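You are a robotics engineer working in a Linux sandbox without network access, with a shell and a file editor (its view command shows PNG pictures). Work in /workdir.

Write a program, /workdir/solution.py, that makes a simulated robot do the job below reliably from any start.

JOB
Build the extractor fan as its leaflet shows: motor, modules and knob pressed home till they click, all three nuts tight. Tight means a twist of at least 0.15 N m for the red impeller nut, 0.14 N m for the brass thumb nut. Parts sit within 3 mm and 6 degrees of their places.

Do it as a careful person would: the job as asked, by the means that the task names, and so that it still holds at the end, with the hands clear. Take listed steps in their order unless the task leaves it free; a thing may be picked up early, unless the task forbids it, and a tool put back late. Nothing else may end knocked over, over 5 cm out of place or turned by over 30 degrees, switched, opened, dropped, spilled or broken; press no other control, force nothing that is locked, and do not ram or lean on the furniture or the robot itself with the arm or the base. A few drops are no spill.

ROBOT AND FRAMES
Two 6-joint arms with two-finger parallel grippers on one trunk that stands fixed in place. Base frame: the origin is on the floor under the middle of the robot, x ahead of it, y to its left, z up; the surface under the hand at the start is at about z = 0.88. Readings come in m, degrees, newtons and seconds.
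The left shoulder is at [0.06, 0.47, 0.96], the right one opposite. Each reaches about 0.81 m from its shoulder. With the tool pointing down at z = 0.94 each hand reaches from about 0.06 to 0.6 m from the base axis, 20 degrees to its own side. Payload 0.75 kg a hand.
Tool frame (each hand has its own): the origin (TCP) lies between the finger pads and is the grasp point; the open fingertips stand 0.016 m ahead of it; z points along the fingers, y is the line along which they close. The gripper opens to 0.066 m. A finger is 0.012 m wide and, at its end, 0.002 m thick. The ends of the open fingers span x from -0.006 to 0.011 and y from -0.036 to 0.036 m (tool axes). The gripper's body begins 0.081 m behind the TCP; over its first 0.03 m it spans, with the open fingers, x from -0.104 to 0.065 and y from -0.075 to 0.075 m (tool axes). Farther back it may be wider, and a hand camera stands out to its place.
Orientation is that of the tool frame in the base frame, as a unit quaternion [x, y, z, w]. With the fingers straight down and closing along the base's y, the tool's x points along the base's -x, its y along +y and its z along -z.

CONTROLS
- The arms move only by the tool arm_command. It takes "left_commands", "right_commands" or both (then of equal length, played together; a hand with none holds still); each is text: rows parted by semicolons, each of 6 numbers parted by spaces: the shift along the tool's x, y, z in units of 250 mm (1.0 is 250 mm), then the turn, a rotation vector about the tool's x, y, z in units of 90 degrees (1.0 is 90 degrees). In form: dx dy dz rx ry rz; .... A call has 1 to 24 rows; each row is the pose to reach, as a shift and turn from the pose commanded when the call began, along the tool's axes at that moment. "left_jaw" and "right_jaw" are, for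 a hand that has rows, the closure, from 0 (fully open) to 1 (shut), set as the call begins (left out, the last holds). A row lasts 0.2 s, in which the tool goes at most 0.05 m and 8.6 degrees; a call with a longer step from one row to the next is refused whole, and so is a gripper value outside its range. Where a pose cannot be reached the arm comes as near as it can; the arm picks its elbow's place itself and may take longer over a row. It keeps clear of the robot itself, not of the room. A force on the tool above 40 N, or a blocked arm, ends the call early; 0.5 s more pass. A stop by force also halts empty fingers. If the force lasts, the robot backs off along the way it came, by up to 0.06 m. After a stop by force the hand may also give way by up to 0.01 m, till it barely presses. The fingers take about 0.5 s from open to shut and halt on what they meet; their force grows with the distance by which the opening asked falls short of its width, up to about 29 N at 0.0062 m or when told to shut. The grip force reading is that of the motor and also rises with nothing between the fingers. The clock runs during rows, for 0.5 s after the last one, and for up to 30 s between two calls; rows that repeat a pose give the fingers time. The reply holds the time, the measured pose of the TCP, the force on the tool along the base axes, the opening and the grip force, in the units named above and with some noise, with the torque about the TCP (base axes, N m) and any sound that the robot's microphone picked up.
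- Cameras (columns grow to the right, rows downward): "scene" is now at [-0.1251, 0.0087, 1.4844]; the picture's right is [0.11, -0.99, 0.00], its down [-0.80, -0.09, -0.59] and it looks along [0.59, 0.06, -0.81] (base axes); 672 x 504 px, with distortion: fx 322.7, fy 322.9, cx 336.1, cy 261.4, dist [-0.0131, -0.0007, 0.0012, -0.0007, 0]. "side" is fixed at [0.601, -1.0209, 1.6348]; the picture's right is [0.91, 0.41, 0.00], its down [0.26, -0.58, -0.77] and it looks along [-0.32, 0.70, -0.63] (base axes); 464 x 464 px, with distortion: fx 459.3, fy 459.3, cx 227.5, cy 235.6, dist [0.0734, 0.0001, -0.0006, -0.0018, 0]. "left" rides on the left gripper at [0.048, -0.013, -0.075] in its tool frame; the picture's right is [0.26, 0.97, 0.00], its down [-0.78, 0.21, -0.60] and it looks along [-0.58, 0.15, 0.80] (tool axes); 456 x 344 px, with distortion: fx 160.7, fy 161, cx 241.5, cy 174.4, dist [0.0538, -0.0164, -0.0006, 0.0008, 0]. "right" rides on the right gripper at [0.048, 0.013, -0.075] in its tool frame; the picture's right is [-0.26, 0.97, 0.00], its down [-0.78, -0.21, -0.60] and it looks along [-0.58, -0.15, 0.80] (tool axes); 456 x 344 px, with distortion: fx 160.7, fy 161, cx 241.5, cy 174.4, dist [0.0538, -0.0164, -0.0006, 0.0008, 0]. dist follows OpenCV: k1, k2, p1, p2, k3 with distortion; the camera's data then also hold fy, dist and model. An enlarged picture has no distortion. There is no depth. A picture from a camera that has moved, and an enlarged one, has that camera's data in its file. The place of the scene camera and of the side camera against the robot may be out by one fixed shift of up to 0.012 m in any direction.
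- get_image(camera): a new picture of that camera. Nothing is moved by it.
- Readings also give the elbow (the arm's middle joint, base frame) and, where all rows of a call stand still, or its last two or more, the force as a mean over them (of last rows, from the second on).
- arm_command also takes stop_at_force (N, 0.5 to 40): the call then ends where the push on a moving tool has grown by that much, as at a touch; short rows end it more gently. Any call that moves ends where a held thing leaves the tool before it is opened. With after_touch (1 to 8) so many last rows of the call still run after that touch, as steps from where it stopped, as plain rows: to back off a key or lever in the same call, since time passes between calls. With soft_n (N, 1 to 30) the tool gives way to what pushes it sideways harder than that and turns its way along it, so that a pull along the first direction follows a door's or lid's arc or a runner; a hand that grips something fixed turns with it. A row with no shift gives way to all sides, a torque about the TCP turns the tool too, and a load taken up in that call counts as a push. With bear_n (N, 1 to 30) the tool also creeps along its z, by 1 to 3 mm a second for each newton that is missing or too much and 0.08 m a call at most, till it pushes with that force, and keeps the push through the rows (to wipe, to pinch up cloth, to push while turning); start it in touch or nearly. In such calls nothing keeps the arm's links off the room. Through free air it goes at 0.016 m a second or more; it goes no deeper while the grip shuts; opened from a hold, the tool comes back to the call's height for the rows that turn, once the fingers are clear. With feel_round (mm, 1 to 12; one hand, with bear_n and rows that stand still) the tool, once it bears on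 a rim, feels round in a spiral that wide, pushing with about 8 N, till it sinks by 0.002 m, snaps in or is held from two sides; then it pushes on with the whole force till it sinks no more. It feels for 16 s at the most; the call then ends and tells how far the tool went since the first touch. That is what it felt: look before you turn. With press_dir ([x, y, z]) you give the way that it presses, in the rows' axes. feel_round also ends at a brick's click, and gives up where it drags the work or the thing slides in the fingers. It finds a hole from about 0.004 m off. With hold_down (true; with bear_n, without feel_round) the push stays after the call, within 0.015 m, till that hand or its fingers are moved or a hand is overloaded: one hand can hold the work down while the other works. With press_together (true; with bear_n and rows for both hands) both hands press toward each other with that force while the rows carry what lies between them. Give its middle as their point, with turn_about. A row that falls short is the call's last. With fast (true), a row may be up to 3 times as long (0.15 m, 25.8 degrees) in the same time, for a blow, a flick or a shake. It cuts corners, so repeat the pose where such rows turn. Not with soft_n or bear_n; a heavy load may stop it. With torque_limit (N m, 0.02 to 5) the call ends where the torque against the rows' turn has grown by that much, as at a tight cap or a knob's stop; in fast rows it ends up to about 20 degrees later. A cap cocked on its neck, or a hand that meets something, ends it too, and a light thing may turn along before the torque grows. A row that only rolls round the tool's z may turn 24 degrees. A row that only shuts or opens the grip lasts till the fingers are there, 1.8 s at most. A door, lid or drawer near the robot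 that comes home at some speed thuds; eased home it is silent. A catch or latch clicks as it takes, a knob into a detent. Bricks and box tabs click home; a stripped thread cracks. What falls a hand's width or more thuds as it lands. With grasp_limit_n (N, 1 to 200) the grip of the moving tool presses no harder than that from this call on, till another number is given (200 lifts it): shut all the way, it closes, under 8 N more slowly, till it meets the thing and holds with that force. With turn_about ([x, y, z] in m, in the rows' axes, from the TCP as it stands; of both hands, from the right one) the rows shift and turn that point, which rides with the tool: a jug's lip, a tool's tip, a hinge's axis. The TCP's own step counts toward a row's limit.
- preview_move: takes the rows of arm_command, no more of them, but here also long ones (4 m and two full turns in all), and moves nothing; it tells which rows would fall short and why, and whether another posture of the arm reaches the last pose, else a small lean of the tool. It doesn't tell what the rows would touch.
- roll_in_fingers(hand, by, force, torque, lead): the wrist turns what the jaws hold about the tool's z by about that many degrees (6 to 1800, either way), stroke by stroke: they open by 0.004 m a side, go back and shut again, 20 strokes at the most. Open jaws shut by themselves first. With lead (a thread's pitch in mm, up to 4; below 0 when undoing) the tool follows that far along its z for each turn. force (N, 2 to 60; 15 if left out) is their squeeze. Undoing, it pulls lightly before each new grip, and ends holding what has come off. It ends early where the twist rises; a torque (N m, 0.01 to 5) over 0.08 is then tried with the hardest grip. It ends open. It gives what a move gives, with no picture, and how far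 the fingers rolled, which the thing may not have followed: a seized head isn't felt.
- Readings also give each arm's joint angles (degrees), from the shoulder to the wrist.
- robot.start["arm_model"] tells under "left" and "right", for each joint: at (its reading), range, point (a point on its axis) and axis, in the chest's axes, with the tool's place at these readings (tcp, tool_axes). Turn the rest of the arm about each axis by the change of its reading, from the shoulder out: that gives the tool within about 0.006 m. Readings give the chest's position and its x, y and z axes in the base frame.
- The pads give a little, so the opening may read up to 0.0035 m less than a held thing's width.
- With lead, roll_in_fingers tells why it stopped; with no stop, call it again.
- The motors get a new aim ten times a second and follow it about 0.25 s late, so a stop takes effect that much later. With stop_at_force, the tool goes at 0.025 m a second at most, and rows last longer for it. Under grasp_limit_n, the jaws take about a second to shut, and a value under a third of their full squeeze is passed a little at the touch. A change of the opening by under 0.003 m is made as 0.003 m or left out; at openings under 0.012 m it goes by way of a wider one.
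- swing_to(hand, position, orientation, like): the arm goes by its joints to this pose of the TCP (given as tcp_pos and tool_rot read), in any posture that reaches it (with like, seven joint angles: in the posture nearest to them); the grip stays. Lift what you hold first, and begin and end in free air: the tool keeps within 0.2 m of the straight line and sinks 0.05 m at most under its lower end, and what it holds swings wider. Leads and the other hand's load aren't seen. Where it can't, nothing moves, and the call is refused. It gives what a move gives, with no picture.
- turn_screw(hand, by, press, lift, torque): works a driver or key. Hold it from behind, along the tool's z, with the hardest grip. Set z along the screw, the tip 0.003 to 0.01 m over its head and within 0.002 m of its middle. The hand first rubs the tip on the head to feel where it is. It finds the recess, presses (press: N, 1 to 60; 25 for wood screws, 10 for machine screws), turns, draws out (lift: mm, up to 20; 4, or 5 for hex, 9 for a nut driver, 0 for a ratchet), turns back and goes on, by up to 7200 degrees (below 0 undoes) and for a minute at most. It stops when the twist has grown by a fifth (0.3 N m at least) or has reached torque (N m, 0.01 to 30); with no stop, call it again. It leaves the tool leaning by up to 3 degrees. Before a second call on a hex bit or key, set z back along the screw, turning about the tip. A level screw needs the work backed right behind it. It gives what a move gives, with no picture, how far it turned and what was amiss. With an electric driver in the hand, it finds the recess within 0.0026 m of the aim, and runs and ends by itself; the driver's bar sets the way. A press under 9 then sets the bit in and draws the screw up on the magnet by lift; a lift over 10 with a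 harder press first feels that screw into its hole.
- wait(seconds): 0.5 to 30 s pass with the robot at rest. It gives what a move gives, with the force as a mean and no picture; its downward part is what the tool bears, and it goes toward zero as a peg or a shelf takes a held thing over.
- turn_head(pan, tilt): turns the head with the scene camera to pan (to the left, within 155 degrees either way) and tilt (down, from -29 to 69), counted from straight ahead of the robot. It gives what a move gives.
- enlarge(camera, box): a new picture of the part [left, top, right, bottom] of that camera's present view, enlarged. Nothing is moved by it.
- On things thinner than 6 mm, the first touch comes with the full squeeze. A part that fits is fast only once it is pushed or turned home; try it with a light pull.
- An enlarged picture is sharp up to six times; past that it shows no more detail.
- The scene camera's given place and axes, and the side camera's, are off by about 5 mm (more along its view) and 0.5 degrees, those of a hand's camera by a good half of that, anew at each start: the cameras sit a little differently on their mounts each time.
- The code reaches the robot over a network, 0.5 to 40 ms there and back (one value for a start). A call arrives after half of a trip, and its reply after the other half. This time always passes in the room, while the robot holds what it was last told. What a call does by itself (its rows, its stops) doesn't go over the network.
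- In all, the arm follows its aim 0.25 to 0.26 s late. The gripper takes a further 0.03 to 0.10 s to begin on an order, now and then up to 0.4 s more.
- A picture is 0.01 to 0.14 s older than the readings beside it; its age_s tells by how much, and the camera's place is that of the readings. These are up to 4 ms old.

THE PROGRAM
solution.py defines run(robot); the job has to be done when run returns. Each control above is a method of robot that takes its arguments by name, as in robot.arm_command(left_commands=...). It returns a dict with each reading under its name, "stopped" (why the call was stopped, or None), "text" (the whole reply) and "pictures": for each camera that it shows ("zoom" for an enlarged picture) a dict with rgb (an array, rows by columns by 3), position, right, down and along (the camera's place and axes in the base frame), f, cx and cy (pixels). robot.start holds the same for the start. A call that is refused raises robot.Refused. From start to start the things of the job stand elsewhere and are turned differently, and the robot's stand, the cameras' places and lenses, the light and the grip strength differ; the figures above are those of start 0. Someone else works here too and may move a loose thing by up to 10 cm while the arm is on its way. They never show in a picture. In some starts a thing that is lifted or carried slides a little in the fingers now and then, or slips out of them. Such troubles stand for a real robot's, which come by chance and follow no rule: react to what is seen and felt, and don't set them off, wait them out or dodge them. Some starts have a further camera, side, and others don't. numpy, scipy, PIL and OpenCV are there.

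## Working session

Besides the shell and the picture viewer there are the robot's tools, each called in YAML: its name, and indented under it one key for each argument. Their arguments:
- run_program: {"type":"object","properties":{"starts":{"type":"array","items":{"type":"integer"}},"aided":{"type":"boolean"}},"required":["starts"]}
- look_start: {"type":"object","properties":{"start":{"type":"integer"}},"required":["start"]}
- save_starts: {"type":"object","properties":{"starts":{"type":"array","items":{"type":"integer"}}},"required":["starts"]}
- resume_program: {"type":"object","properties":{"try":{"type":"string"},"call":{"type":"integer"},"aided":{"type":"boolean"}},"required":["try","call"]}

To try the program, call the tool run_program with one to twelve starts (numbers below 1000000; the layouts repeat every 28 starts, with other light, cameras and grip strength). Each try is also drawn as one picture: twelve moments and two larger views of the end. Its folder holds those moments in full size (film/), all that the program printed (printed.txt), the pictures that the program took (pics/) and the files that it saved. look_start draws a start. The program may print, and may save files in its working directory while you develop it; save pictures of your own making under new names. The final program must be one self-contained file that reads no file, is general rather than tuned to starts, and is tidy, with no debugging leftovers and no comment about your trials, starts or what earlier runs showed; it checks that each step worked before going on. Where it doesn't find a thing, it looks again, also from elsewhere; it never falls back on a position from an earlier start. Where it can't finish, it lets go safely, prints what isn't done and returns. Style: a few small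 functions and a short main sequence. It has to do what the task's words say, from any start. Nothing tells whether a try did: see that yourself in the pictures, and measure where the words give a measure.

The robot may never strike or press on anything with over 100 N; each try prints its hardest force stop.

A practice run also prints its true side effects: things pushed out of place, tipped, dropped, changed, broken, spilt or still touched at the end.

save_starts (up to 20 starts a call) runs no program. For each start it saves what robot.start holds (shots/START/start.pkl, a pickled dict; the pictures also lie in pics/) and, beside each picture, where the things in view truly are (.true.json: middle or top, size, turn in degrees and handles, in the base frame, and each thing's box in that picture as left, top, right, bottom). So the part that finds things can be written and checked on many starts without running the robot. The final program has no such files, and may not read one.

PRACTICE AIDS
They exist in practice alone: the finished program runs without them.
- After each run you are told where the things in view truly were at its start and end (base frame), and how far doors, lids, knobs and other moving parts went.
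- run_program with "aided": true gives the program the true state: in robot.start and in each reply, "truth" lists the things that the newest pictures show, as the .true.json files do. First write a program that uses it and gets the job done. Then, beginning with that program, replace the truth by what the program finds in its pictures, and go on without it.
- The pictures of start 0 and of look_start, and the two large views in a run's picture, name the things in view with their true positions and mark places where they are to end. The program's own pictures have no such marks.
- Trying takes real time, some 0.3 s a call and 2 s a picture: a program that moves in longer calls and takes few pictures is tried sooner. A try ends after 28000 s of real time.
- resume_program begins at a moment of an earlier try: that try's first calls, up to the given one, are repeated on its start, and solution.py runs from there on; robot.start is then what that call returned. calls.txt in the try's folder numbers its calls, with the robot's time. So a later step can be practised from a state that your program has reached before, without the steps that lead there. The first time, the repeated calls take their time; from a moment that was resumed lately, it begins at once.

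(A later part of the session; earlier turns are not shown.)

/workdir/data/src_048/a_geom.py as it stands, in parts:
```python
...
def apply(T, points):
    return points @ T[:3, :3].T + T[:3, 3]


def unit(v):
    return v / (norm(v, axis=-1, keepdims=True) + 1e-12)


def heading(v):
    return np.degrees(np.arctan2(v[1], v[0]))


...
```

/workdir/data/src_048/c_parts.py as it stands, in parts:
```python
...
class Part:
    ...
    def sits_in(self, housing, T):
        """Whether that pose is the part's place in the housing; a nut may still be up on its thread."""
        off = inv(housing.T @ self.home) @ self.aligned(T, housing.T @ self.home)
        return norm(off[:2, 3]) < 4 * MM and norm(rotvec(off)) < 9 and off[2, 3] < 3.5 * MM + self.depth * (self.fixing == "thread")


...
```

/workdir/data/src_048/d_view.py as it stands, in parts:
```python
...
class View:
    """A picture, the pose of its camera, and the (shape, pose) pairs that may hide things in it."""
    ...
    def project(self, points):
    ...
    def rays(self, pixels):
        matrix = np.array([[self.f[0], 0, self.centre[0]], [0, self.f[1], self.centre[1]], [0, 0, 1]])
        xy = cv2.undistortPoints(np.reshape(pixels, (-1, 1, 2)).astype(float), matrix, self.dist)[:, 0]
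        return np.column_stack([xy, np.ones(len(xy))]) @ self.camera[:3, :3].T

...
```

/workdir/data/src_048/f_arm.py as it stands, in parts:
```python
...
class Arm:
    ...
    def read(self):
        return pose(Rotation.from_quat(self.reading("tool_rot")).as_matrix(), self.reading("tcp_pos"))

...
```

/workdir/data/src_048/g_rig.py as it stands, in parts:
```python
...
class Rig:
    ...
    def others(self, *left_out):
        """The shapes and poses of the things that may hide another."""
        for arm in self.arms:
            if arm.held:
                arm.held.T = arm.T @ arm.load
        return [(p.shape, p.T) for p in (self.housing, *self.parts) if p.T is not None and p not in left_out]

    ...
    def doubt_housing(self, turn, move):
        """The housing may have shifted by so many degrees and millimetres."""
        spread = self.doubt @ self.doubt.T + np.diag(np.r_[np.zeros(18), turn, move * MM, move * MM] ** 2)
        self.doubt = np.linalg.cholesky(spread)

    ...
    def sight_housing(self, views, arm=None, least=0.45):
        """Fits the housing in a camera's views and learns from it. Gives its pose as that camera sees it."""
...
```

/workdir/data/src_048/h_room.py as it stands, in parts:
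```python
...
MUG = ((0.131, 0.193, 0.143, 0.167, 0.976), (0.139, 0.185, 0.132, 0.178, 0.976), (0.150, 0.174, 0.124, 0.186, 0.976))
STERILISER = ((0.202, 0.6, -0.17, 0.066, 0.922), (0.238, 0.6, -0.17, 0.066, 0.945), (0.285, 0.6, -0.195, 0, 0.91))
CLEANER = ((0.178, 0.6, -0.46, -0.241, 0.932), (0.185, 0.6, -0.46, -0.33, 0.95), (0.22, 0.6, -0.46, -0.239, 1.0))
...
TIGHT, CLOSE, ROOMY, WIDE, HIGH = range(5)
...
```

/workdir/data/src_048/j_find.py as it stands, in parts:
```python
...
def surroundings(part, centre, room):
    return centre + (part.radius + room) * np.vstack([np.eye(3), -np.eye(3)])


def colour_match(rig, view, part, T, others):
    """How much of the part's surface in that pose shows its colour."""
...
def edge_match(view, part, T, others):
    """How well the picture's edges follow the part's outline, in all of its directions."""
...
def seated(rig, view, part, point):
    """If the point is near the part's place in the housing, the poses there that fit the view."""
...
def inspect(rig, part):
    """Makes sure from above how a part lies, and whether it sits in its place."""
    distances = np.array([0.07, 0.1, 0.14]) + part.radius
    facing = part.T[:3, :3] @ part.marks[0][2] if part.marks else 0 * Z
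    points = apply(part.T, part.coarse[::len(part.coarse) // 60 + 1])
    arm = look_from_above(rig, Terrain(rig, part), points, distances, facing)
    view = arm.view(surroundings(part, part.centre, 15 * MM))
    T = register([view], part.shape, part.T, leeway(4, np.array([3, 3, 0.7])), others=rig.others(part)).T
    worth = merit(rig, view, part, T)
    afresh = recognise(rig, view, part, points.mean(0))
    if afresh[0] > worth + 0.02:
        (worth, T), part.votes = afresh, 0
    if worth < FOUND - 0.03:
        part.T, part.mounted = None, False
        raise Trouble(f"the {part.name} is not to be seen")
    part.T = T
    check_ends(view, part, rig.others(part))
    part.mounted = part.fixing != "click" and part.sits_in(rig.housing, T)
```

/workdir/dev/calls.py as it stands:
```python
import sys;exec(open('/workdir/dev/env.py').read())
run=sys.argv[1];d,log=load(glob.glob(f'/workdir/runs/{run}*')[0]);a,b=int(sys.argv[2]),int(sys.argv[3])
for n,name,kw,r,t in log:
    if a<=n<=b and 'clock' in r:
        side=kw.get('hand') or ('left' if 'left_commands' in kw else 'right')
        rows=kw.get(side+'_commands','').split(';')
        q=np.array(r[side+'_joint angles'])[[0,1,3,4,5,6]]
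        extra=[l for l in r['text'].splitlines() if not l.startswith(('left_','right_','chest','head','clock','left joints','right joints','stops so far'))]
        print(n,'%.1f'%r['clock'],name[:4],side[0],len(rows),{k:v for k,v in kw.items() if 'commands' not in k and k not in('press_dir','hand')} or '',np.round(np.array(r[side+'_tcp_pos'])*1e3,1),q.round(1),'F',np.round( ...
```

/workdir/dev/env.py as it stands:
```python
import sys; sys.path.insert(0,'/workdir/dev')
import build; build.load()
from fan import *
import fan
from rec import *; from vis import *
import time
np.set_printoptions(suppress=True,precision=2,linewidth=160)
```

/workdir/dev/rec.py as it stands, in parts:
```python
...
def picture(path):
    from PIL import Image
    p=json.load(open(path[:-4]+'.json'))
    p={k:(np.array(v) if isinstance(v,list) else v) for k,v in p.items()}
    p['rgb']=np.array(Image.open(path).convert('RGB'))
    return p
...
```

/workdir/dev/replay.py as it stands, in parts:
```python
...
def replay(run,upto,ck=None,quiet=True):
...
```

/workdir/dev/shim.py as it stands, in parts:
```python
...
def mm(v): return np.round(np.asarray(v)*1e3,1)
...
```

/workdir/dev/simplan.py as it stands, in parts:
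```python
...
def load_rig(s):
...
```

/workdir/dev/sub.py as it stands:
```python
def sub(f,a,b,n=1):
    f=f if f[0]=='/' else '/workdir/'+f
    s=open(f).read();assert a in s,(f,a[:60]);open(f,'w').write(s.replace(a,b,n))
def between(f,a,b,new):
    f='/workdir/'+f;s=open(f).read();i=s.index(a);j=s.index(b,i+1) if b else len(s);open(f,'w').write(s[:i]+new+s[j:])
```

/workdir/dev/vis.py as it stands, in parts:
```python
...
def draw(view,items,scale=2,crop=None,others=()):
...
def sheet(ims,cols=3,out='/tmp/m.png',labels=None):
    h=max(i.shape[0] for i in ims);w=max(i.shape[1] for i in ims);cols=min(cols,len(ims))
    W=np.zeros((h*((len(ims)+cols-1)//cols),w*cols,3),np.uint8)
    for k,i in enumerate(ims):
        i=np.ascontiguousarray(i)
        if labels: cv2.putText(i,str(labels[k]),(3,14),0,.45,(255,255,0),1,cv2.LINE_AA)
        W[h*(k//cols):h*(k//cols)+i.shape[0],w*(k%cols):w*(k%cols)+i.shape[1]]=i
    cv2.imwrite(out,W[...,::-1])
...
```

View /tmp/m.png

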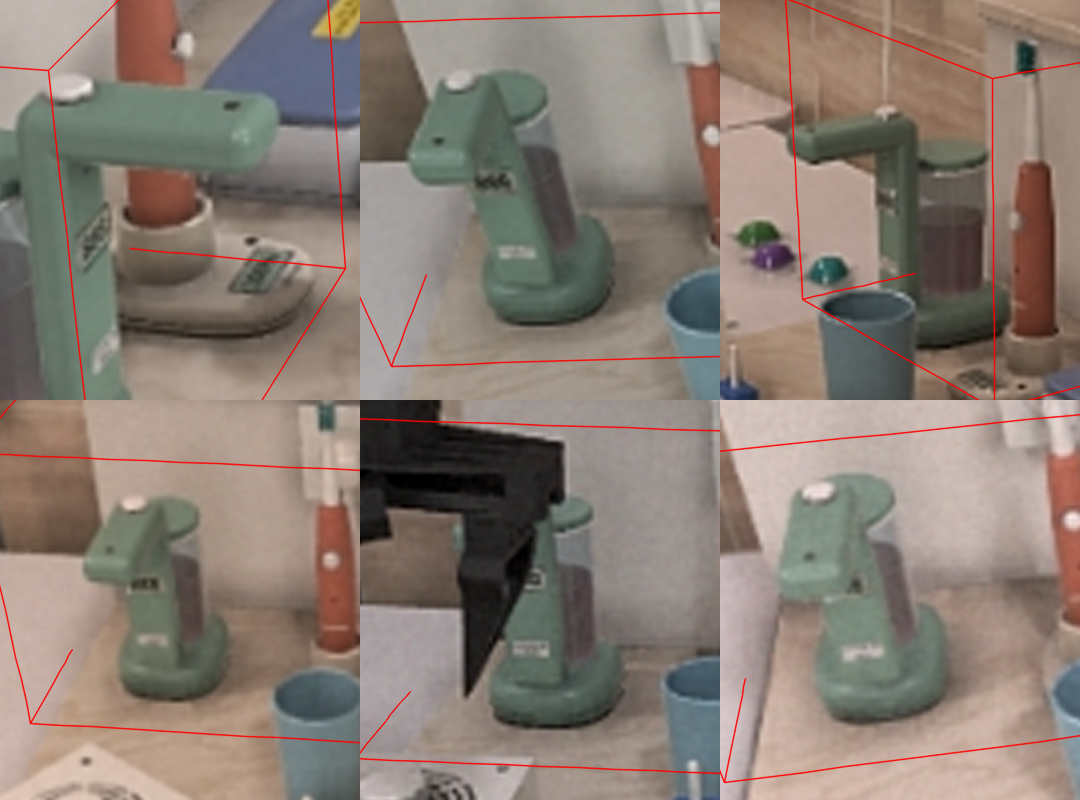

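```bash
cd /workdir && python3 - <<'E'
exec(open('/workdir/dev/simplan.py').read().split("out=[]")[0])
import rec,glob
for s,px in ((21,((262,130),(78,166))),(24,((76,142),(106,170)))):
    rig=load_rig(s);A=0;b=0
    for f,p in zip((f'/workdir/runs/048_start{s}/pics/000_side.png',sorted(glob.glob(f'/workdir/runs/048_start{s}/pics/0[0-9][0-9]_scene.png'))[-1]),px):
        v=View(rec.picture(f),rig.lenses['scene'].camera if 'scene' in f else None);k=4
        u=(v.project(apply(rig.board,np.array([0.25,0.27,0.1])))*k).astype(int)
        d=unit(v.rays((u+[-180,-200]+np.array(p))/k-.5)[0]);M=np.eye(3)-np.outer(d,d);A=A+M;b=b+M@v.eye
    P=np.linalg.solve(A,b);print(s,mm(apply(inv(rig.board),P)[:2]) if 0 else np.round(apply(inv(rig.board),P)[:2]*1e3),round(P[2]*1e3))
ims=[]
for s in (14,15,16,17,18,19,20,21,22,23,24,25,26,27):
    f=glob.glob(f'/workdir/runs/04[58]_start{s}/pics/000_side.png')
    if not f: continue
    rig=load_rig(s);v=View(rec.picture(f[0]));print(s,np.round(apply(inv(rig.board),v.eye),2),end=' ')
    if s not in (21,24,20,26): continue
    k=1.2;im=cv2.resize(v.src['rgb'],None,fx=k,fy=k,interpolation=cv2.INTER_CUBIC)
    for x0,x1,y0,y1,top in TALL_CLUTTER:
        x1=min(x1,0.4)
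        c=np.array([[x,y,z-BOARD] for z in(COUNTER,top) for x,y in((x0,y0),(x1,y0),(x1,y1),(x0,y1))])
        for i,j in[(0,1),(2,3),(3,0),(4,5),(6,7),(7,4),(0,4),(3,7)]:
            uv=(v.project(apply(rig.board,np.linspace(c[i],c[j],12)))+.5)*k
            cv2.polylines(im,[uv.astype(np.int32)],False,(255,0,0),1,cv2.LINE_AA)
    ims.append(im)
sheet(ims,2)
for s in (24,26,44):
    fs=sorted(glob.glob(f'/workdir/runs/048_start{s}/film/*.png'));print(cv2.imread(fs[0]).shape)
E
```

```text
21 [201. 306.] 1044
24 [187. 301.] 1043
14 [0.21 0.82 0.53] 15 [-0.86  0.91  0.56] 16 [-0.01  0.81  0.58] 17 [0.22 0.85 0.35] 18 [0.08 0.82 0.35] 19 [-0.41 -1.06  0.56] 20 [-0.13  0.85  0.43] 21 [-0.11  1.1   0.58] 22 [-0.87 -0.09  0.57] 23 [0.24 0.8  0.55] 24 [-0.56 -1.05  0.59] 25 [-0.6   0.56  0.45] 26 [-0.43 -1.19  0.33] 27 [0.02 0.83 0.47] (400, 640, 3)
(400, 640, 3)
(400, 640, 3)
```

View /tmp/m.png

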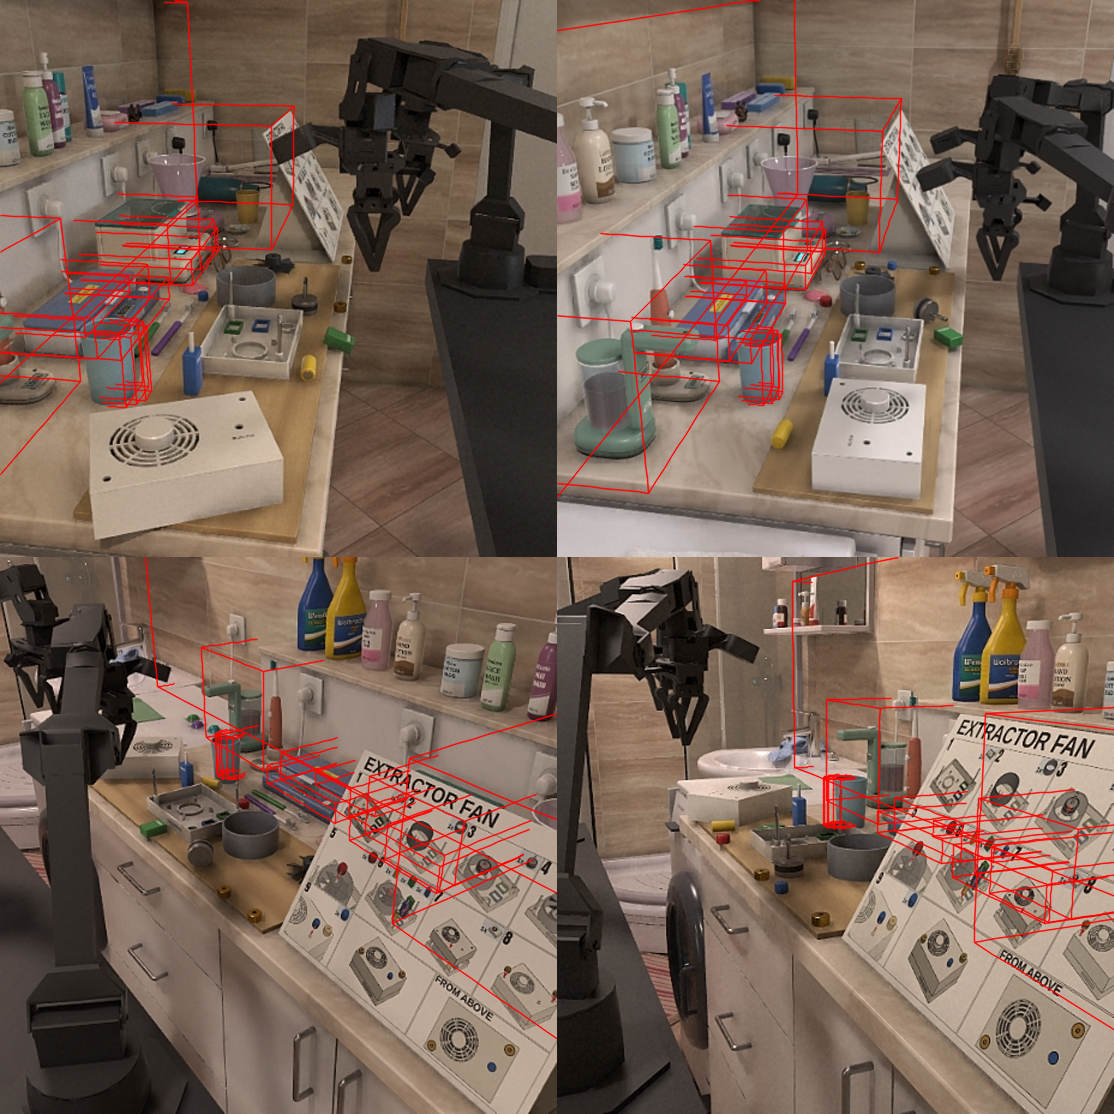

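```bash
cd /workdir && python3 - <<'E'
exec(open('/workdir/dev/sub.py').read())
between('src/h_room.py','TALL_CLUTTER = ','TIGHT, CLOSE','''DISPENSER = ((0.235, 0.6, 0.13, 0.40, 1.11), (0.183, 0.24, 0.28, 0.326, 1.06))
TALL_CLUTTER = (*MUG, *STERILISER, *CLEANER, *DISPENSER, (0.06, 0.6, -0.9, -0.48, 1.15), (0.34, 0.6, -0.9, 0.9, 1.40))
LEAFLET = ((-0.1, 0.12, -0.6, 0, 0.885), *((x, 0.06, -0.6, 0, 1.063 + 1.73 * x) for x in np.arange(-0.1, 0.05, 0.006)))
''')
import cv2,glob,numpy as np
ims=[]
for s in (24,26,44):
    fs=sorted(glob.glob(f'/workdir/runs/048_start{s}/film/*.png'));a,b=cv2.imread(fs[0]),cv2.imread(fs[-1]);ims.append(np.hstack([b,np.clip(cv2.absdiff(a,b).astype(int)*4,0,255).astype(np.uint8)]))
cv2.imwrite('/tmp/m.png',cv2.resize(np.vstack(ims),None,fx=.7,fy=.7,interpolation=cv2.INTER_AREA))
E
```

```text
(no output)
```

View /tmp/m.png

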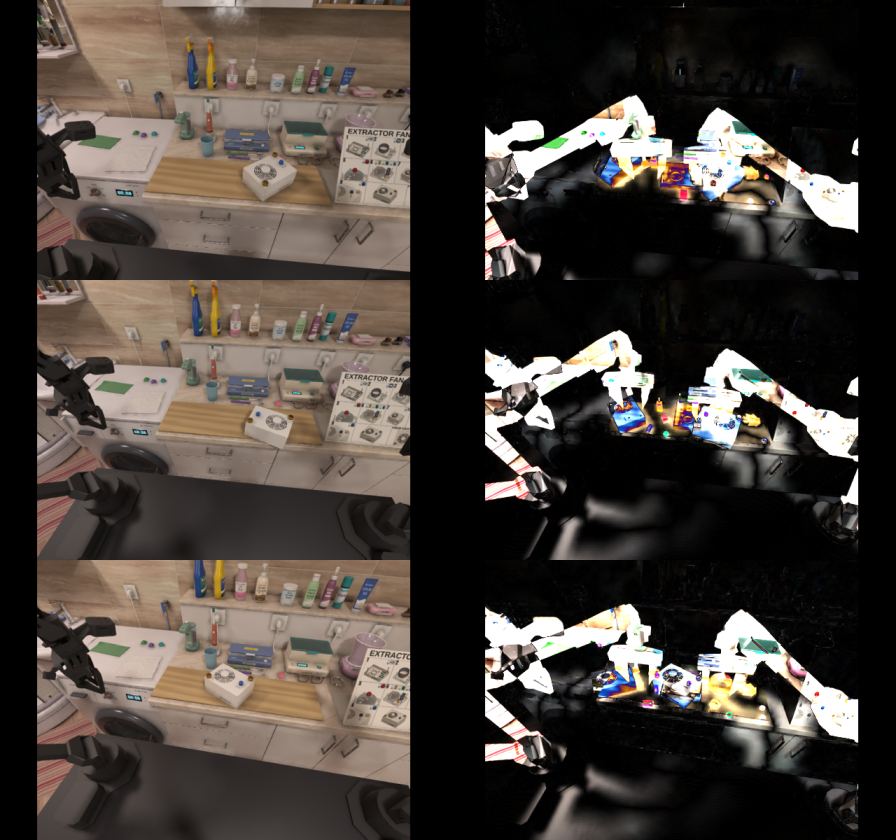

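```bash
cd /workdir && cat dev/replay.py; sed -n '150,200p' dev/shim.py; cat dev/vis.py | head -30; ls runs/048_start44/ck*; sed -n '/^#240 /,/^#301 /p' runs/048_start44/log.txt | cut -c1-130 | tail -32
```

```text
"replay.py RUN_START [upto]: replays a recorded run offline with the present code (while the calls stay the same)"
import sys;exec(open('/workdir/dev/env.py').read())
import shim
class End(BaseException): pass
def replay(run,upto,ck=None,quiet=True):
    d=glob.glob(f'/workdir/runs/{run}')[0];r=shim.Replay(d)
    class R:
        Refused=r.Refused;start=r.start;_t0=time.time()
        n=property(lambda s:r.n)
        def __getattr__(s,name):
            def call(**k):
                if r.n>=upto: raise End
                return getattr(r,name)(**k)
            return call
    robot=R();shim.log=(lambda *a:0) if quiet else print
    if not hasattr(fan,'_traced'): shim.trace();fan._traced=1
    shim.save=lambda *a:0
    if ck:
        rig=shim.restore(robot,glob.glob(f'/workdir/runs/{ck}' if '/' in str(ck) else f'{d}/ck_{ck:04d}*')[0])
        if '/' not in str(ck): r.n=ck;rig.base=0;rig.reply=[l[3] for l in r.log[:ck+1] if 'left_tcp_pos' in l[3]][-1]
    else: rig=Rig(robot)
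    try:
        if not ck: fan.persist(rig,fan.get_ready)
        for p in rig.parts:
            if not p.done: fan.persist(rig,fan.build_on,p)
    except End: pass
    return rig
if __name__=='__main__': replay(sys.argv[1],int(sys.argv[2]),int(sys.argv[3]) if sys.argv[3:] else None,False)
    tr=robot.get_image(camera='scene')['truth']
    tr=tr+[t for t in robot.start['truth'] if 'centre' in t and not any(norm(np.subtract(t['centre'],u['centre']))<.004 for u in tr if 'centre' in u)]
    from_truth(rig,tr)
    rig.doubt_housing(2,10);rig.sight_housing([rig.view(rig.housing.corners)])
    for a in rig.arms: calibrate(a);park(a)
    for t in tr:
        for p in rig.parts:
            if p.T is not None and t['name'] in NAMES and norm(p.centre-t['centre'])<1e-3 and t['tilt']>15:
                p.lying=t['tilt']>60;orient(rig,p)
    save(rig);return rig
def note(rig,tag=''):
    r=rig.reply;log('  >',tag,'#%d'%(rig.robot.n+getattr(rig,'base',0)),[l for l in r['text'].splitlines() if not l.startswith(('left_','right_','chest','head','clock','left joints','right joints','stops so far'))])
def truth_of(rig,name):
    r=rig.reply;return ' '.join('%s%s y%d t%d'%(n[:5],mm(t['centre']).astype(int),t['yaw'],t['tilt']) for n in name.split(',') for t in r.get('truth',[]) if NAMES.get(t['name'])==n)
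def run_views(run,ck):
    "{call: placed View} for the hand pictures of a run, with the calibration of a checkpoint"
    import rec
    rig=pickle.load(open(glob.glob(f'/workdir/runs/{ck}')[0],'rb'));out={}
    for n,f,last,r,kw in rec.shots(glob.glob(f'/workdir/runs/{run}*')[0]):
        if kw['camera'] in('left','right'):
            def make(f=f,last=last,kw=kw):
                arm=rig.arms[kw['camera']=='right'];v=View(rec.picture(f),screens=[(finger_shape(last[arm.side+'_finger_gap']),np.eye(4))])
                v.q=arm.chain.joints(v.given@inv(arm.given_mount));return arm.placed(v)
            out[n]=make
    return rig,out

def whole(robot,ck=None,tries=4):
    "the whole job with logs; from a checkpoint if one is given"
    fan.persist.__kwdefaults__["tries"]=tries
    robot=Rec(robot);trace();fan.print=lambda *a:(log('PRINT',*a),0 if 'again' in str(a[0]) else print(*a))
    if ck:
        rig=restore(robot,glob.glob('/workdir/runs/'+ck)[0]);fan.Rig=lambda r:rig;fan.get_ready=lambda rig:None
        b=fan.build_on;fan.build_on=lambda rig,part:part.done or b(rig,part)
    try: fan.run(robot)
    except Exception:
        import traceback;log(traceback.format_exc());print('CRASH',traceback.format_exc()[-150:])
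import cv2, numpy as np
def draw(view,items,scale=2,crop=None,others=()):
    im=cv2.resize(np.clip(view.rgb*1.25,0,255).astype(np.uint8),None,fx=scale,fy=scale,interpolation=cv2.INTER_CUBIC)
    for k,(shape,T) in enumerate(items):
        p,a=view.outline(shape,T,[i for j,i in enumerate(items) if j!=k]+list(others))
        if not len(p): continue
        uv,n=view.trace(p,a,T)
        for u in uv:
            cv2.circle(im,tuple(((u+.5)*scale*16-8).astype(int)),12,[(255,0,0),(0,255,0),(0,255,255),(255,0,255),(255,255,0)][k%5],-1,cv2.LINE_AA,4)
    if crop is not None:
        x0,y0,x1,y1=[max(int(c*scale),0) for c in crop]; im=im[y0:y1,x0:x1]
    return im
def sheet(ims,cols=3,out='/tmp/m.png',labels=None):
    h=max(i.shape[0] for i in ims);w=max(i.shape[1] for i in ims);cols=min(cols,len(ims))
    W=np.zeros((h*((len(ims)+cols-1)//cols),w*cols,3),np.uint8)
    for k,i in enumerate(ims):
        i=np.ascontiguousarray(i)
        if labels: cv2.putText(i,str(labels[k]),(3,14),0,.45,(255,255,0),1,cv2.LINE_AA)
        W[h*(k//cols):h*(k//cols)+i.shape[0],w*(k%cols):w*(k%cols)+i.shape[1]]=i
    cv2.imwrite(out,W[...,::-1])
def crop(v,p,T,o=(),size=250,k=1.3):
    from fan import apply
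    c=v.project(apply(T,p.middle));r=v.scale(apply(T,p.middle))*p.radius*k
    im=draw(v,[(p.shape,T)],3,(*(c-r),*(c+r)),o);return cv2.resize(im,(size,size),interpolation=cv2.INTER_AREA)
runs/048_start44/ck_0047.pkl
runs/048_start44/ck_0113.pkl
runs/048_start44/ck_0171.pkl
runs/048_start44/ck_0340.pkl
runs/048_start44/ck_0525.pkl
runs/048_start44/ck_0614.pkl
runs/048_start44/ck_0679.pkl
runs/048_start44/ck_0709.pkl
runs/048_start44/ck_0746.pkl
runs/048_start44/ck_0911.pkl
runs/048_start44/ck_1104.pkl
runs/048_start44/ck_1144.pkl
```

```bash
cd /workdir && cat > /tmp/i44.py <<'E'
exec(open('/workdir/dev/replay.py').read().split("if __name__")[0])
rc=fan.recognise;got=[]
def recognise(rig,view,part,point):
    r=rc(rig,view,part,point);got.append((view,part.T,r,rig.housing.T,point));return r
fan.recognise=recognise
rig=replay('048_start44',298,171);p=rig.parts[2]
ims=[]
for v,T,r,H,pt in got[1:5]:
    print(r[0],mm(H[:3,3]),heading(H[:3,0]),mm(pt));ims.append(cv2.resize(draw(v,[(p.shape,r[1]),(rig.housing.shape,H)],1),(456,344)))
sheet(ims,2)
E
python3 /tmp/i44.py; grep -A14 "^#275" runs/048_start44/log.txt | cut -c1-140;  grep "^#[12][0-9][0-9] .*height_above" runs/048_start44/log.txt | cut -c1-60 | tr '\n' ';'
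```

```text
the impeller is not to be seen; trying again
#275 324 insert clicks 1
#277 332 look_from_above left at [438  80 926] q [-35.  29.  54. -19.  90. -80.]
   rec impeller 0.20
#278 332 TROUBLE inspect the impeller is not to be seen 0.17
PRINT the impeller is not to be seen; trying again
   housing None 0.73 n=1144 [-3.7  1.5 -0.1] mm [ 0.   0.  -0.2] deg
   rec impeller 0.13
   rec impeller 0.12
   rec impeller 0.09
   rec impeller 0.13
   rec impeller 0.12
#298 338 locate False impeller none
#299 348 look_from_above left at [488  82 901] q [ -31.   39.   40.  -19.   94. -111.]
   rec impeller 0.12
#301 348 locate False impeller none
#105 107 height_above [ 1.5 -0.7  8.7];#106 108 height_above [ 0.7 -0.6  5.7];#202 228 height_above [-0.4  0.6 37.6];#214 245 height_above [ 1.1 -0.3 38. ];#226 255 height_above [ 0.6  0.4 38. ];#242 280 height_above [-0.5  1.1 39.9];#250 286 height_above [ 0.8 -0.  37.6];#269 312 height_above [-2.3 -0.  31.1];#270 314 height_above [-1.5 -1.  26.2];Traceback (most recent call last):
  File "/tmp/i44.py", line 9, in <module>
    print(r[0],mm(H[:3,3]),heading(H[:3,0]),mm(pt));ims.append(cv2.resize(draw(v,[(p.shape,r[1]),(rig.housing.shape,H)],1),(456,344)))
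               ^^
NameError: name 'mm' is not defined. Did you mean: 'MM'?
```

View /tmp/m.png

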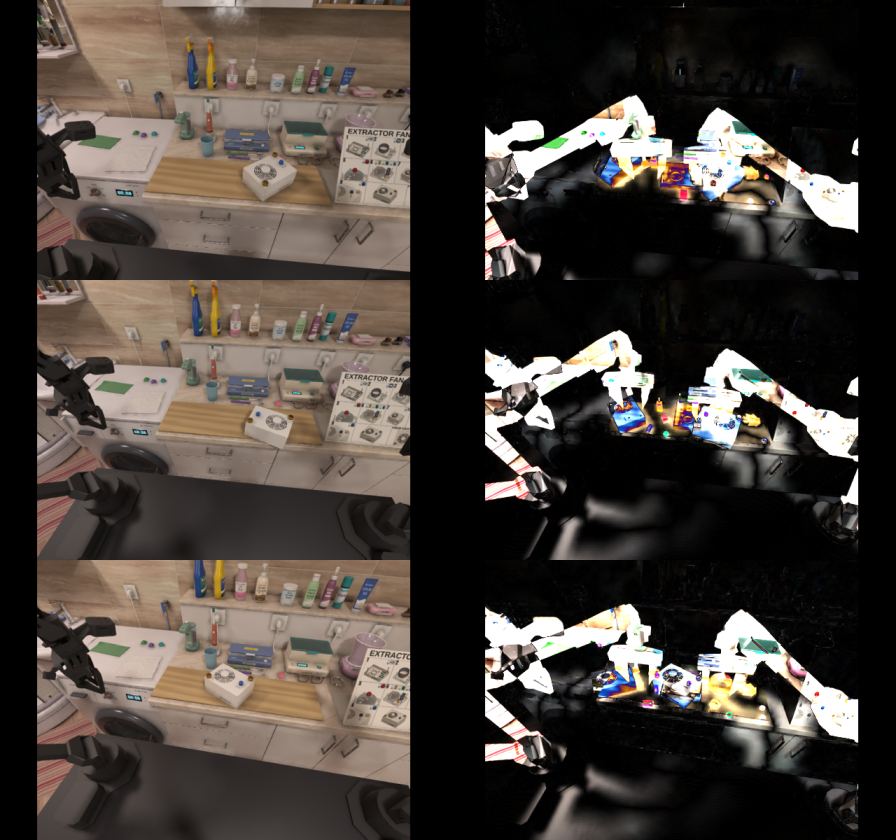

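```bash
cd /workdir && cat > /tmp/i44.py <<'E'
exec(open('/workdir/dev/replay.py').read().split("if __name__")[0])
mm=shim.mm
rc=fan.recognise;got=[]
def recognise(rig,view,part,point):
    r=rc(rig,view,part,point);o=rig.others(part);got.append((view,part.T,r,rig.housing.T,point))
    print('%.2f'%r[0],mm(r[1][:3,3]),mm((rig.housing.T@part.home)[:3,3]),[('%.2f %.3f'%(edge_match(view,part,T,o),colour_match(rig,view,part,T,o)),part.sits_in(rig.housing,T)) for T in seated(rig,view,part,point)]);return r
fan.recognise=recognise
rig=replay('048_start44',298,171);p=rig.parts[2]
ims=[]
for v,T,r,H,pt in got[1:5]:
    ims.append(cv2.resize(draw(v,[(p.shape,r[1]),(rig.housing.shape,H)],1),(456,344)))
sheet(ims,2)
E
rm /tmp/m.png; python3 /tmp/i44.py | sed 's/np.//g' | cut -c1-250
```

```text
0.51 [ 528.9 -238.   892.4] [436.7  77.6 917. ] []
0.20 [440.3  83.7 918.1] [438.6  78.7 917. ] [('0.53 0.007', False_), ('0.53 0.007', False_), ('0.53 0.007', False_), ('0.53 0.007', False_), ('0.24 0.008', False_), ('0.53 0.008', False_)]
the impeller is not to be seen; trying again
0.13 [652.8   2.4 917.1] [440.2  82.1 917. ] []
0.12 [668.1 293.1 930.9] [440.2  82.1 917. ] []
0.09 [638.8  60.  905.4] [440.2  82.1 917. ] []
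0.13 [ 609.  -236.4  910.7] [440.2  82.1 917. ] []
0.12 [634.9 -71.7 904.3] [440.2  82.1 917. ] []
```

View /tmp/m.png

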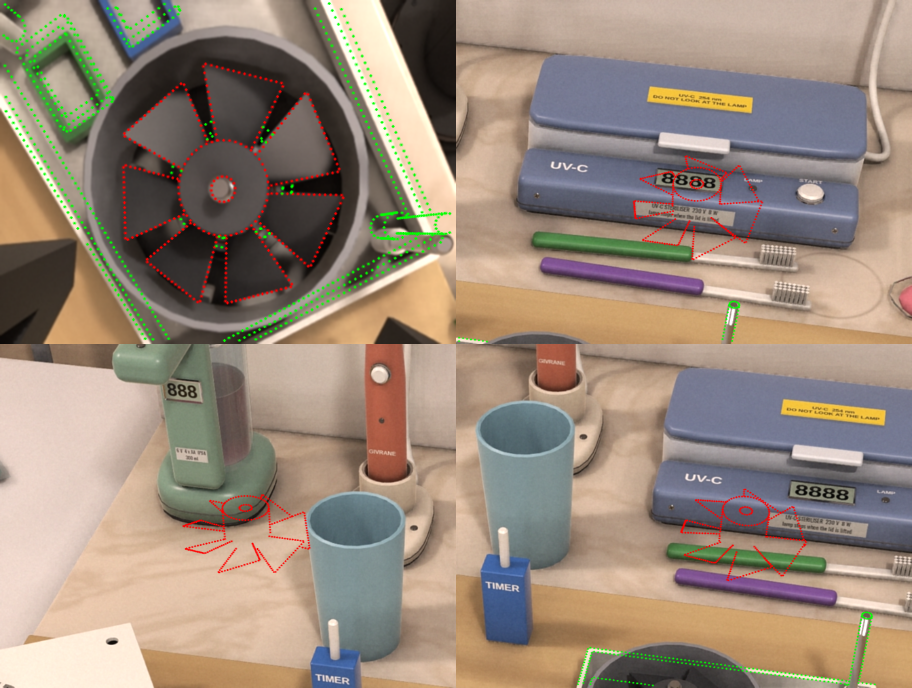

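```bash
cd /workdir && python3 - <<'E'
exec(open('/workdir/dev/sub.py').read())
sub('src/j_find.py','''    view = arm.view(surroundings(part, part.centre, 15 * MM))
''','''    if norm((rig.housing.T @ part.home - part.T)[:2, 3]) < 0.02 and part is not rig.cover:
        rig.doubt_housing(2, 4)
        rig.sight_housing([arm.view(rig.housing.corners)], arm)
    view = arm.view(surroundings(part, part.centre, 15 * MM))
''')
E
sed -n '/^#905 /,/^#1045 /p' runs/048_start26/log.txt | head -1; grep "^#9[0-9][0-9] \|^#10[0-6][0-9] " runs/048_start26/log.txt | cut -c1-150 | head -50; python3 dev/calls.py 048_start26 916 921 | cut -c1-200;  python3 dev/calls.py 048_start26 946 958 | cut -c1-170
```

```text
#902   > ['stopped in row 11 (right hand): the torque grew by the amount asked; the commanded pose is now the measured on']
#911 1232 regrip h 0.9 sc 0.70 gap 20.4 clicks 4 
#919   > ['stopped in row 4 (right hand): the held thing left the tool; the commanded pose is now the measured one']
#951 1284 tighten False [ 0.33  0.16  0.24  0.14  0.06  0.12 -0.04  0.1   0.07  0.08  0.04  0.   -0.02  0.03  0.02  0.06  0.06  0.05  0.06  0.04  0.08
#958 1293 TROUBLE look_at_housing the housing is not where it was 0.15
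#966 1302 locate True housing [ 422 -151  935] up [0. 0. 1.] v0.0
#969 1309 look_from_above right at [ 446 -238  975] q [31.  3. 88.  0. 74.  0.]
#970 1309 inspect brass nut [ 446 -237  976] up [-0.01 -0.01  1.  ] v0.0 m1 [0.57 0.56]
#978 1320 regrip h 0.4 sc 0.71 gap 21.0 clicks 4 
#980   > ['stopped in row 3 (right hand): the torque grew by the amount asked; the commanded pose is now the measured one']
#987 1329 regrip h 0.6 sc 0.71 gap 20.7 clicks 4 
#996   > ['stopped in row 4 (right hand): the held thing left the tool; the commanded pose is now the measured one']
#1027 1382 tighten False [ 0.17  0.32  0.29  0.16  0.22  0.06  0.21 -0.01  0.08  0.08  0.02  0.1   0.06  0.02  0.03 -0.01  0.04  0.02 -0.01 -0.01  0.0
#1031 1388 TROUBLE look_at_housing the housing is not where it was 0.29
#1039 1397 locate True housing [ 414 -124  935] up [0. 0. 1.] v0.0
#1042 1403 look_from_above right at [ 433 -212  975] q [35.  4. 87. -0. 74. -0.]
#1043 1403 inspect brass nut [ 433 -211  976] up [-0.01 -0.01  1.  ] v0.0 m1 [0.56 0.56]
#1053 1416 regrip h 0.5 sc 0.70 gap 21.0 clicks 4 
#1055   > ['stopped in row 3 (right hand): the torque grew by the amount asked; the commanded pose is now the measured one']
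#1061 1425 regrip h 0.7 sc 0.69 gap 20.7 clicks 4 
#1067 1432 tighten True [0.05 0.31 0.31 0.32]
916 1238.0 arm_ r 4  [ 472.8 -278.5  986.2] [  25.5   21.7   74.3   -1.5   86.7 -118.8] F [-6. -6.  9.] M [ 0.09 -0.46  0.14] g19.6 
917 1239.4 arm_ r 4  [ 473.5 -280.2  985.6] [  25.4   21.7   74.3   -1.7   86.8 -110.3] F [-4. -6.  9.] M [ 0.32 -0.41  0.06] g18.2 
918 1240.7 arm_ r 4  [ 473.9 -282.2  984.9] [  25.3   21.8   74.4   -2.    86.8 -102.8] F [ 4. -4. 13.] M [ 0.04 -0.02  0.12] g17.1 
919 1242.2 arm_ r 4  [ 473.1 -280.5  983.5] [ 25.3  21.9  74.4  -1.6  86.9 -95.9] F [-3. -1.  1.] M [ 0.1  -0.33 -0.04] g0.0 ['stopped in row 4 (right hand): the held thing left the tool; the commande
920 1243.5 arm_ r 4  [ 473.4 -281.   983.5] [ 25.3  21.9  74.4  -1.6  86.9 -88.6] F [2. 0. 3.] M [ 0.29 -0.25  0.1 ] g0.0 
921 1244.8 arm_ r 4  [ 473.4 -281.7  983.6] [ 25.2  21.9  74.4  -1.7  86.9 -80.6] F [7. 2. 6.] M [0.12 0.11 0.07] g0.0 
946 1278.2 arm_ r 4  [ 474.2 -285.2  983.6] [ 24.9  21.9  74.4  -1.9  87.1 119.3] F [10.  2.  6.] M [-0.29  0.39 -0.01] g0.0 
947 1279.6 arm_ r 4  [ 474.4 -284.9  983.6] [ 24.9  21.9  74.5  -1.9  86.9 127.6] F [10.  3.  5.] M [-0.28  0.45  0.02] g0.0 
948 1280.9 arm_ r 4  [ 474.5 -285.   982.9] [ 24.9  21.9  74.6  -1.9  86.8 135.5] F [8. 1. 4.] M [-0.31  0.3   0.03] g0.0 
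949 1282.2 arm_ r 4  [ 474.4 -284.7  982.9] [ 25.   21.9  74.6  -2.   86.8 143.5] F [6. 1. 3.] M [-0.28  0.25  0.08] g0.0 
950 1283.5 arm_ r 4  [ 474.1 -284.1  983. ] [ 25.   21.9  74.5  -1.9  86.8 151.8] F [-8. -6. -5.] M [ 0.18 -0.31  0.03] g0.0 
951 1284.4 arm_ r 2  [ 474.  -284.   982.9] [ 25.   21.9  74.5  -1.9  86.8 152.2] F [ 2. -0.  1.] M [-0.19  0.07  0.04] g0.0 
952 1285.8 arm_ r 3 {'right_jaw': 0.5151515151515151} [ 475.6 -287.2  983.2] [ 24.7  21.9  74.5  -2.3  86.8 152.4] F [-1. -5. -2.] M [ 0.01  0.05 -0.01] g31.6 
953 1286.9 arm_ r 3  [ 472.  -280.2  985.6] [ 25.3  21.6  74.6  -1.4  86.8 153.4] F [ 9. -2. -6.] M [ 0.09 -0.41  0.05] g31.6 
954 1287.8 arm_ r 2  [ 470.8 -277.8  986.4] [ 25.5  21.5  74.6  -1.   86.8 153.8] F [15.  3. -0.] M [-0.14 -0.06  0.1 ] g31.6 
955 1288.7 arm_ r 2  [ 470.5 -277.1  986.8] [ 25.6  21.4  74.6  -1.   86.8 154. ] F [ 8. -2. -4.] M [ 0.12 -0.34  0.1 ] g31.6 
956 1289.6 arm_ r 2  [ 469.5 -275.2  987.7] [ 25.9  21.3  74.6  -1.   86.8 154.6] F [18.  5.  2.] M [-0.18  0.44  0.04] g31.6 
957 1293.0 arm_ r 14  [ 467.9 -270.1  989.7] [  26.3   20.8   74.9   -0.5   86.1 -149.1] F [15.  6.  1.] M [-0.05  0.14 -0.02] g31.9 
```

```bash
cd /workdir && grep -h " tighten " runs/04[458]_start*/log.txt | sed -E 's/^#[0-9]+ [0-9]+ tighten //; s/ +/ /g; s/0\././g' | cut -c1-70 | sort | paste - - | column -t -s$'\t' | head -50
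```

```text
bash: column: command not found
```

```bash
cd /workdir && grep -h " tighten " runs/04[458]_start*/log.txt | sed -E 's/^#[0-9]+ [0-9]+ tighten //; s/ +/ /g; s/0\././g; s/True //' | cut -c1-80 | tr '\n' ' '; python3 dev/calls.py 048_start26 911 917 | cut -c1-150; python3 dev/calls.py 048_start26 987 996 | cut -c1-150
```

```text
[.16 .37 .47] [.23 .16 .33 .46] [.3 .41 .44] [.14 .29 .39 .4 ] [.25 .28 .14 .24] [.22 .37 .31 .16 .3 ] [.28 .3 .23] [.39 .44] [.18 .14 .3 .19 .24 .24] [.25 .17 .39 .42] [.12 .45] [.12 .34 .43] [.24 .33 .27] [.12 .07 .28 .41 .41] [.06 .21 .29 .21 .48] [.22 .31 .38 .46] [.15 .37 .39 .16 .36] [.19 .09 .35 .43] [.2 .13 .39 .37 .41] [.29 .27 .16 .24] [ .23 .11 -.02 .28 .3 ] [.15 .19 .29 .34 .35] [.31 .36 .17 .23] [.19 .29 .3 .2 .16 .22 .25] [.37 .37 .4 ] [.3 .42 .36] [.33 .43] [.35 .23 .22 .37] [.32 .17 .11 .33 .42] [.08 .23 .34 .38] [.15 .22 .33 .39 .3 ] [.24 .24 .22 .16 .35] [.09 .3 .5 ] [.27 .21 .25 .39] [.29 .23 .09 .2 .34] [.17 .1 .24 .4 .52] [.31 .25 .23] [.18 .19 .27 .29 .34] [.27 .36 .32] [.23 .1 .01 .4 .36] [.33 .3 .43] [ .17 .05 .3 .39 .11 .18 -.01 .23] [.02 .32 .19 .18 .22 .27 .34] [.14 .2 .32 .32 .36] [.22 .32 .51] [. .25 .31 .11 .18 .16 .04 .23] [.19 .23 .36 .36] [.02 .38 .37 .15 .17 .4 ] False [ .33 .16 .24 .14 .06 .12 -.04 .1 .07 .08 .04 . -.02 .03 .02 .06 .06 .05 . False [ .17 .32 .29 .16 .22 .06 .21 -.01 .08 .08 .02 .1 .06 .02 .03 -.01 .04 .02 [.05 .31 .31 .32] [.13 .33 .36 .43] [.37 .33 .21 .28] [.16 .1 .3 .38 .59] [.33 .24 .21 .25] [.14 .29 .33 .43] [.27 .19 .12 .36 .38] 911 1231.5 arm_ r 6 {'grasp_limit_n': 200, 'right_jaw': 1.0} [ 469.8 -274.8  988. ] [  25.9   21.4   74.4   -1.    86.9 -149.9] F [-3. -2.  1.] M [-0.
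912 1232.8 arm_ r 4  [ 469.9 -275.1  988. ] [  25.9   21.4   74.4   -1.    86.9 -150.1] F [ 2. -1. 15.] M [0.03 0.3  0.06] g20.4 
913 1234.1 arm_ r 4  [ 470.2 -275.3  987.7] [  25.9   21.4   74.4   -1.1   86.9 -143.6] F [-0. -1. 14.] M [-0.05  0.35  0.33] g20.7 
914 1235.4 arm_ r 4  [ 471.6 -276.3  987. ] [  25.8   21.5   74.3   -1.4   86.7 -134.7] F [-9. -6.  8.] M [ 0.17 -0.45  0.16] g20.2 
915 1236.7 arm_ r 4  [ 472.2 -277.1  986.5] [  25.7   21.6   74.3   -1.4   86.7 -127.3] F [-4. -4. 10.] M [ 0.03 -0.2   0.24] g19.9 
916 1238.0 arm_ r 4  [ 472.8 -278.5  986.2] [  25.5   21.7   74.3   -1.5   86.7 -118.8] F [-6. -6.  9.] M [ 0.09 -0.46  0.14] g19.6 
917 1239.4 arm_ r 4  [ 473.5 -280.2  985.6] [  25.4   21.7   74.3   -1.7   86.8 -110.3] F [-4. -6.  9.] M [ 0.32 -0.41  0.06] g18.2 
987 1328.6 arm_ r 6 {'grasp_limit_n': 200, 'right_jaw': 1.0} [ 444.6 -250.4  987.5] [  30.2   18.8   78.4   -1.1   85.  -149.4] F [17. 10.  3.] M [-0.
988 1329.9 arm_ r 4  [ 444.8 -250.6  987.7] [  30.2   18.8   78.4   -1.2   85.  -149.4] F [-2. -2. 13.] M [ 0.03  0.22 -0.08] g20.7 
989 1331.2 arm_ r 4  [ 444.9 -250.4  986.3] [  30.2   19.    78.4   -1.2   85.  -142.4] F [-8. -5. 10.] M [ 0.22 -0.33  0.17] g20.2 
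990 1332.5 arm_ r 4  [ 445.2 -250.8  985.4] [  30.2   19.1   78.4   -1.3   85.  -134.9] F [-4. -4. 12.] M [ 0.2  -0.02  0.32] g20.2 
991 1333.9 arm_ r 4  [ 446.2 -251.4  985. ] [  30.2   19.2   78.3   -1.6   85.  -126.9] F [ 0. -1. 12.] M [-0.28  0.3   0.29] g20.7 
992 1335.2 arm_ r 4  [ 447.  -252.5  984.6] [  30.    19.3   78.3   -1.6   85.  -118.5] F [ 4. -0. 14.] M [-0.22  0.22  0.16] g20.2 
993 1336.5 arm_ r 4  [ 447.6 -253.5  984.7] [  29.9   19.3   78.3   -1.6   85.  -111. ] F [ 4. -0. 14.] M [-0.13  0.3   0.22] g19.9 
994 1337.8 arm_ r 4  [ 448.  -255.2  984.4] [  29.7   19.3   78.3   -1.6   85.1 -102.2] F [-4. -6.  8.] M [ 0.25 -0.24  0.06] g18.8 
995 1339.2 arm_ r 4  [ 448.3 -257.3  983.9] [ 29.6  19.3  78.3  -2.1  85.2 -94.1] F [-0. -7. 10.] M [ 0.35 -0.46  0.21] g17.6 
996 1341.2 arm_ r 4  [ 448.6 -257.8  983.6] [ 29.5  19.2  78.6  -2.   84.9 -85.8] F [-6. -2. -3.] M [ 0.24 -0.37 -0.01] g0.0 ['stopped in row 4 (right
```

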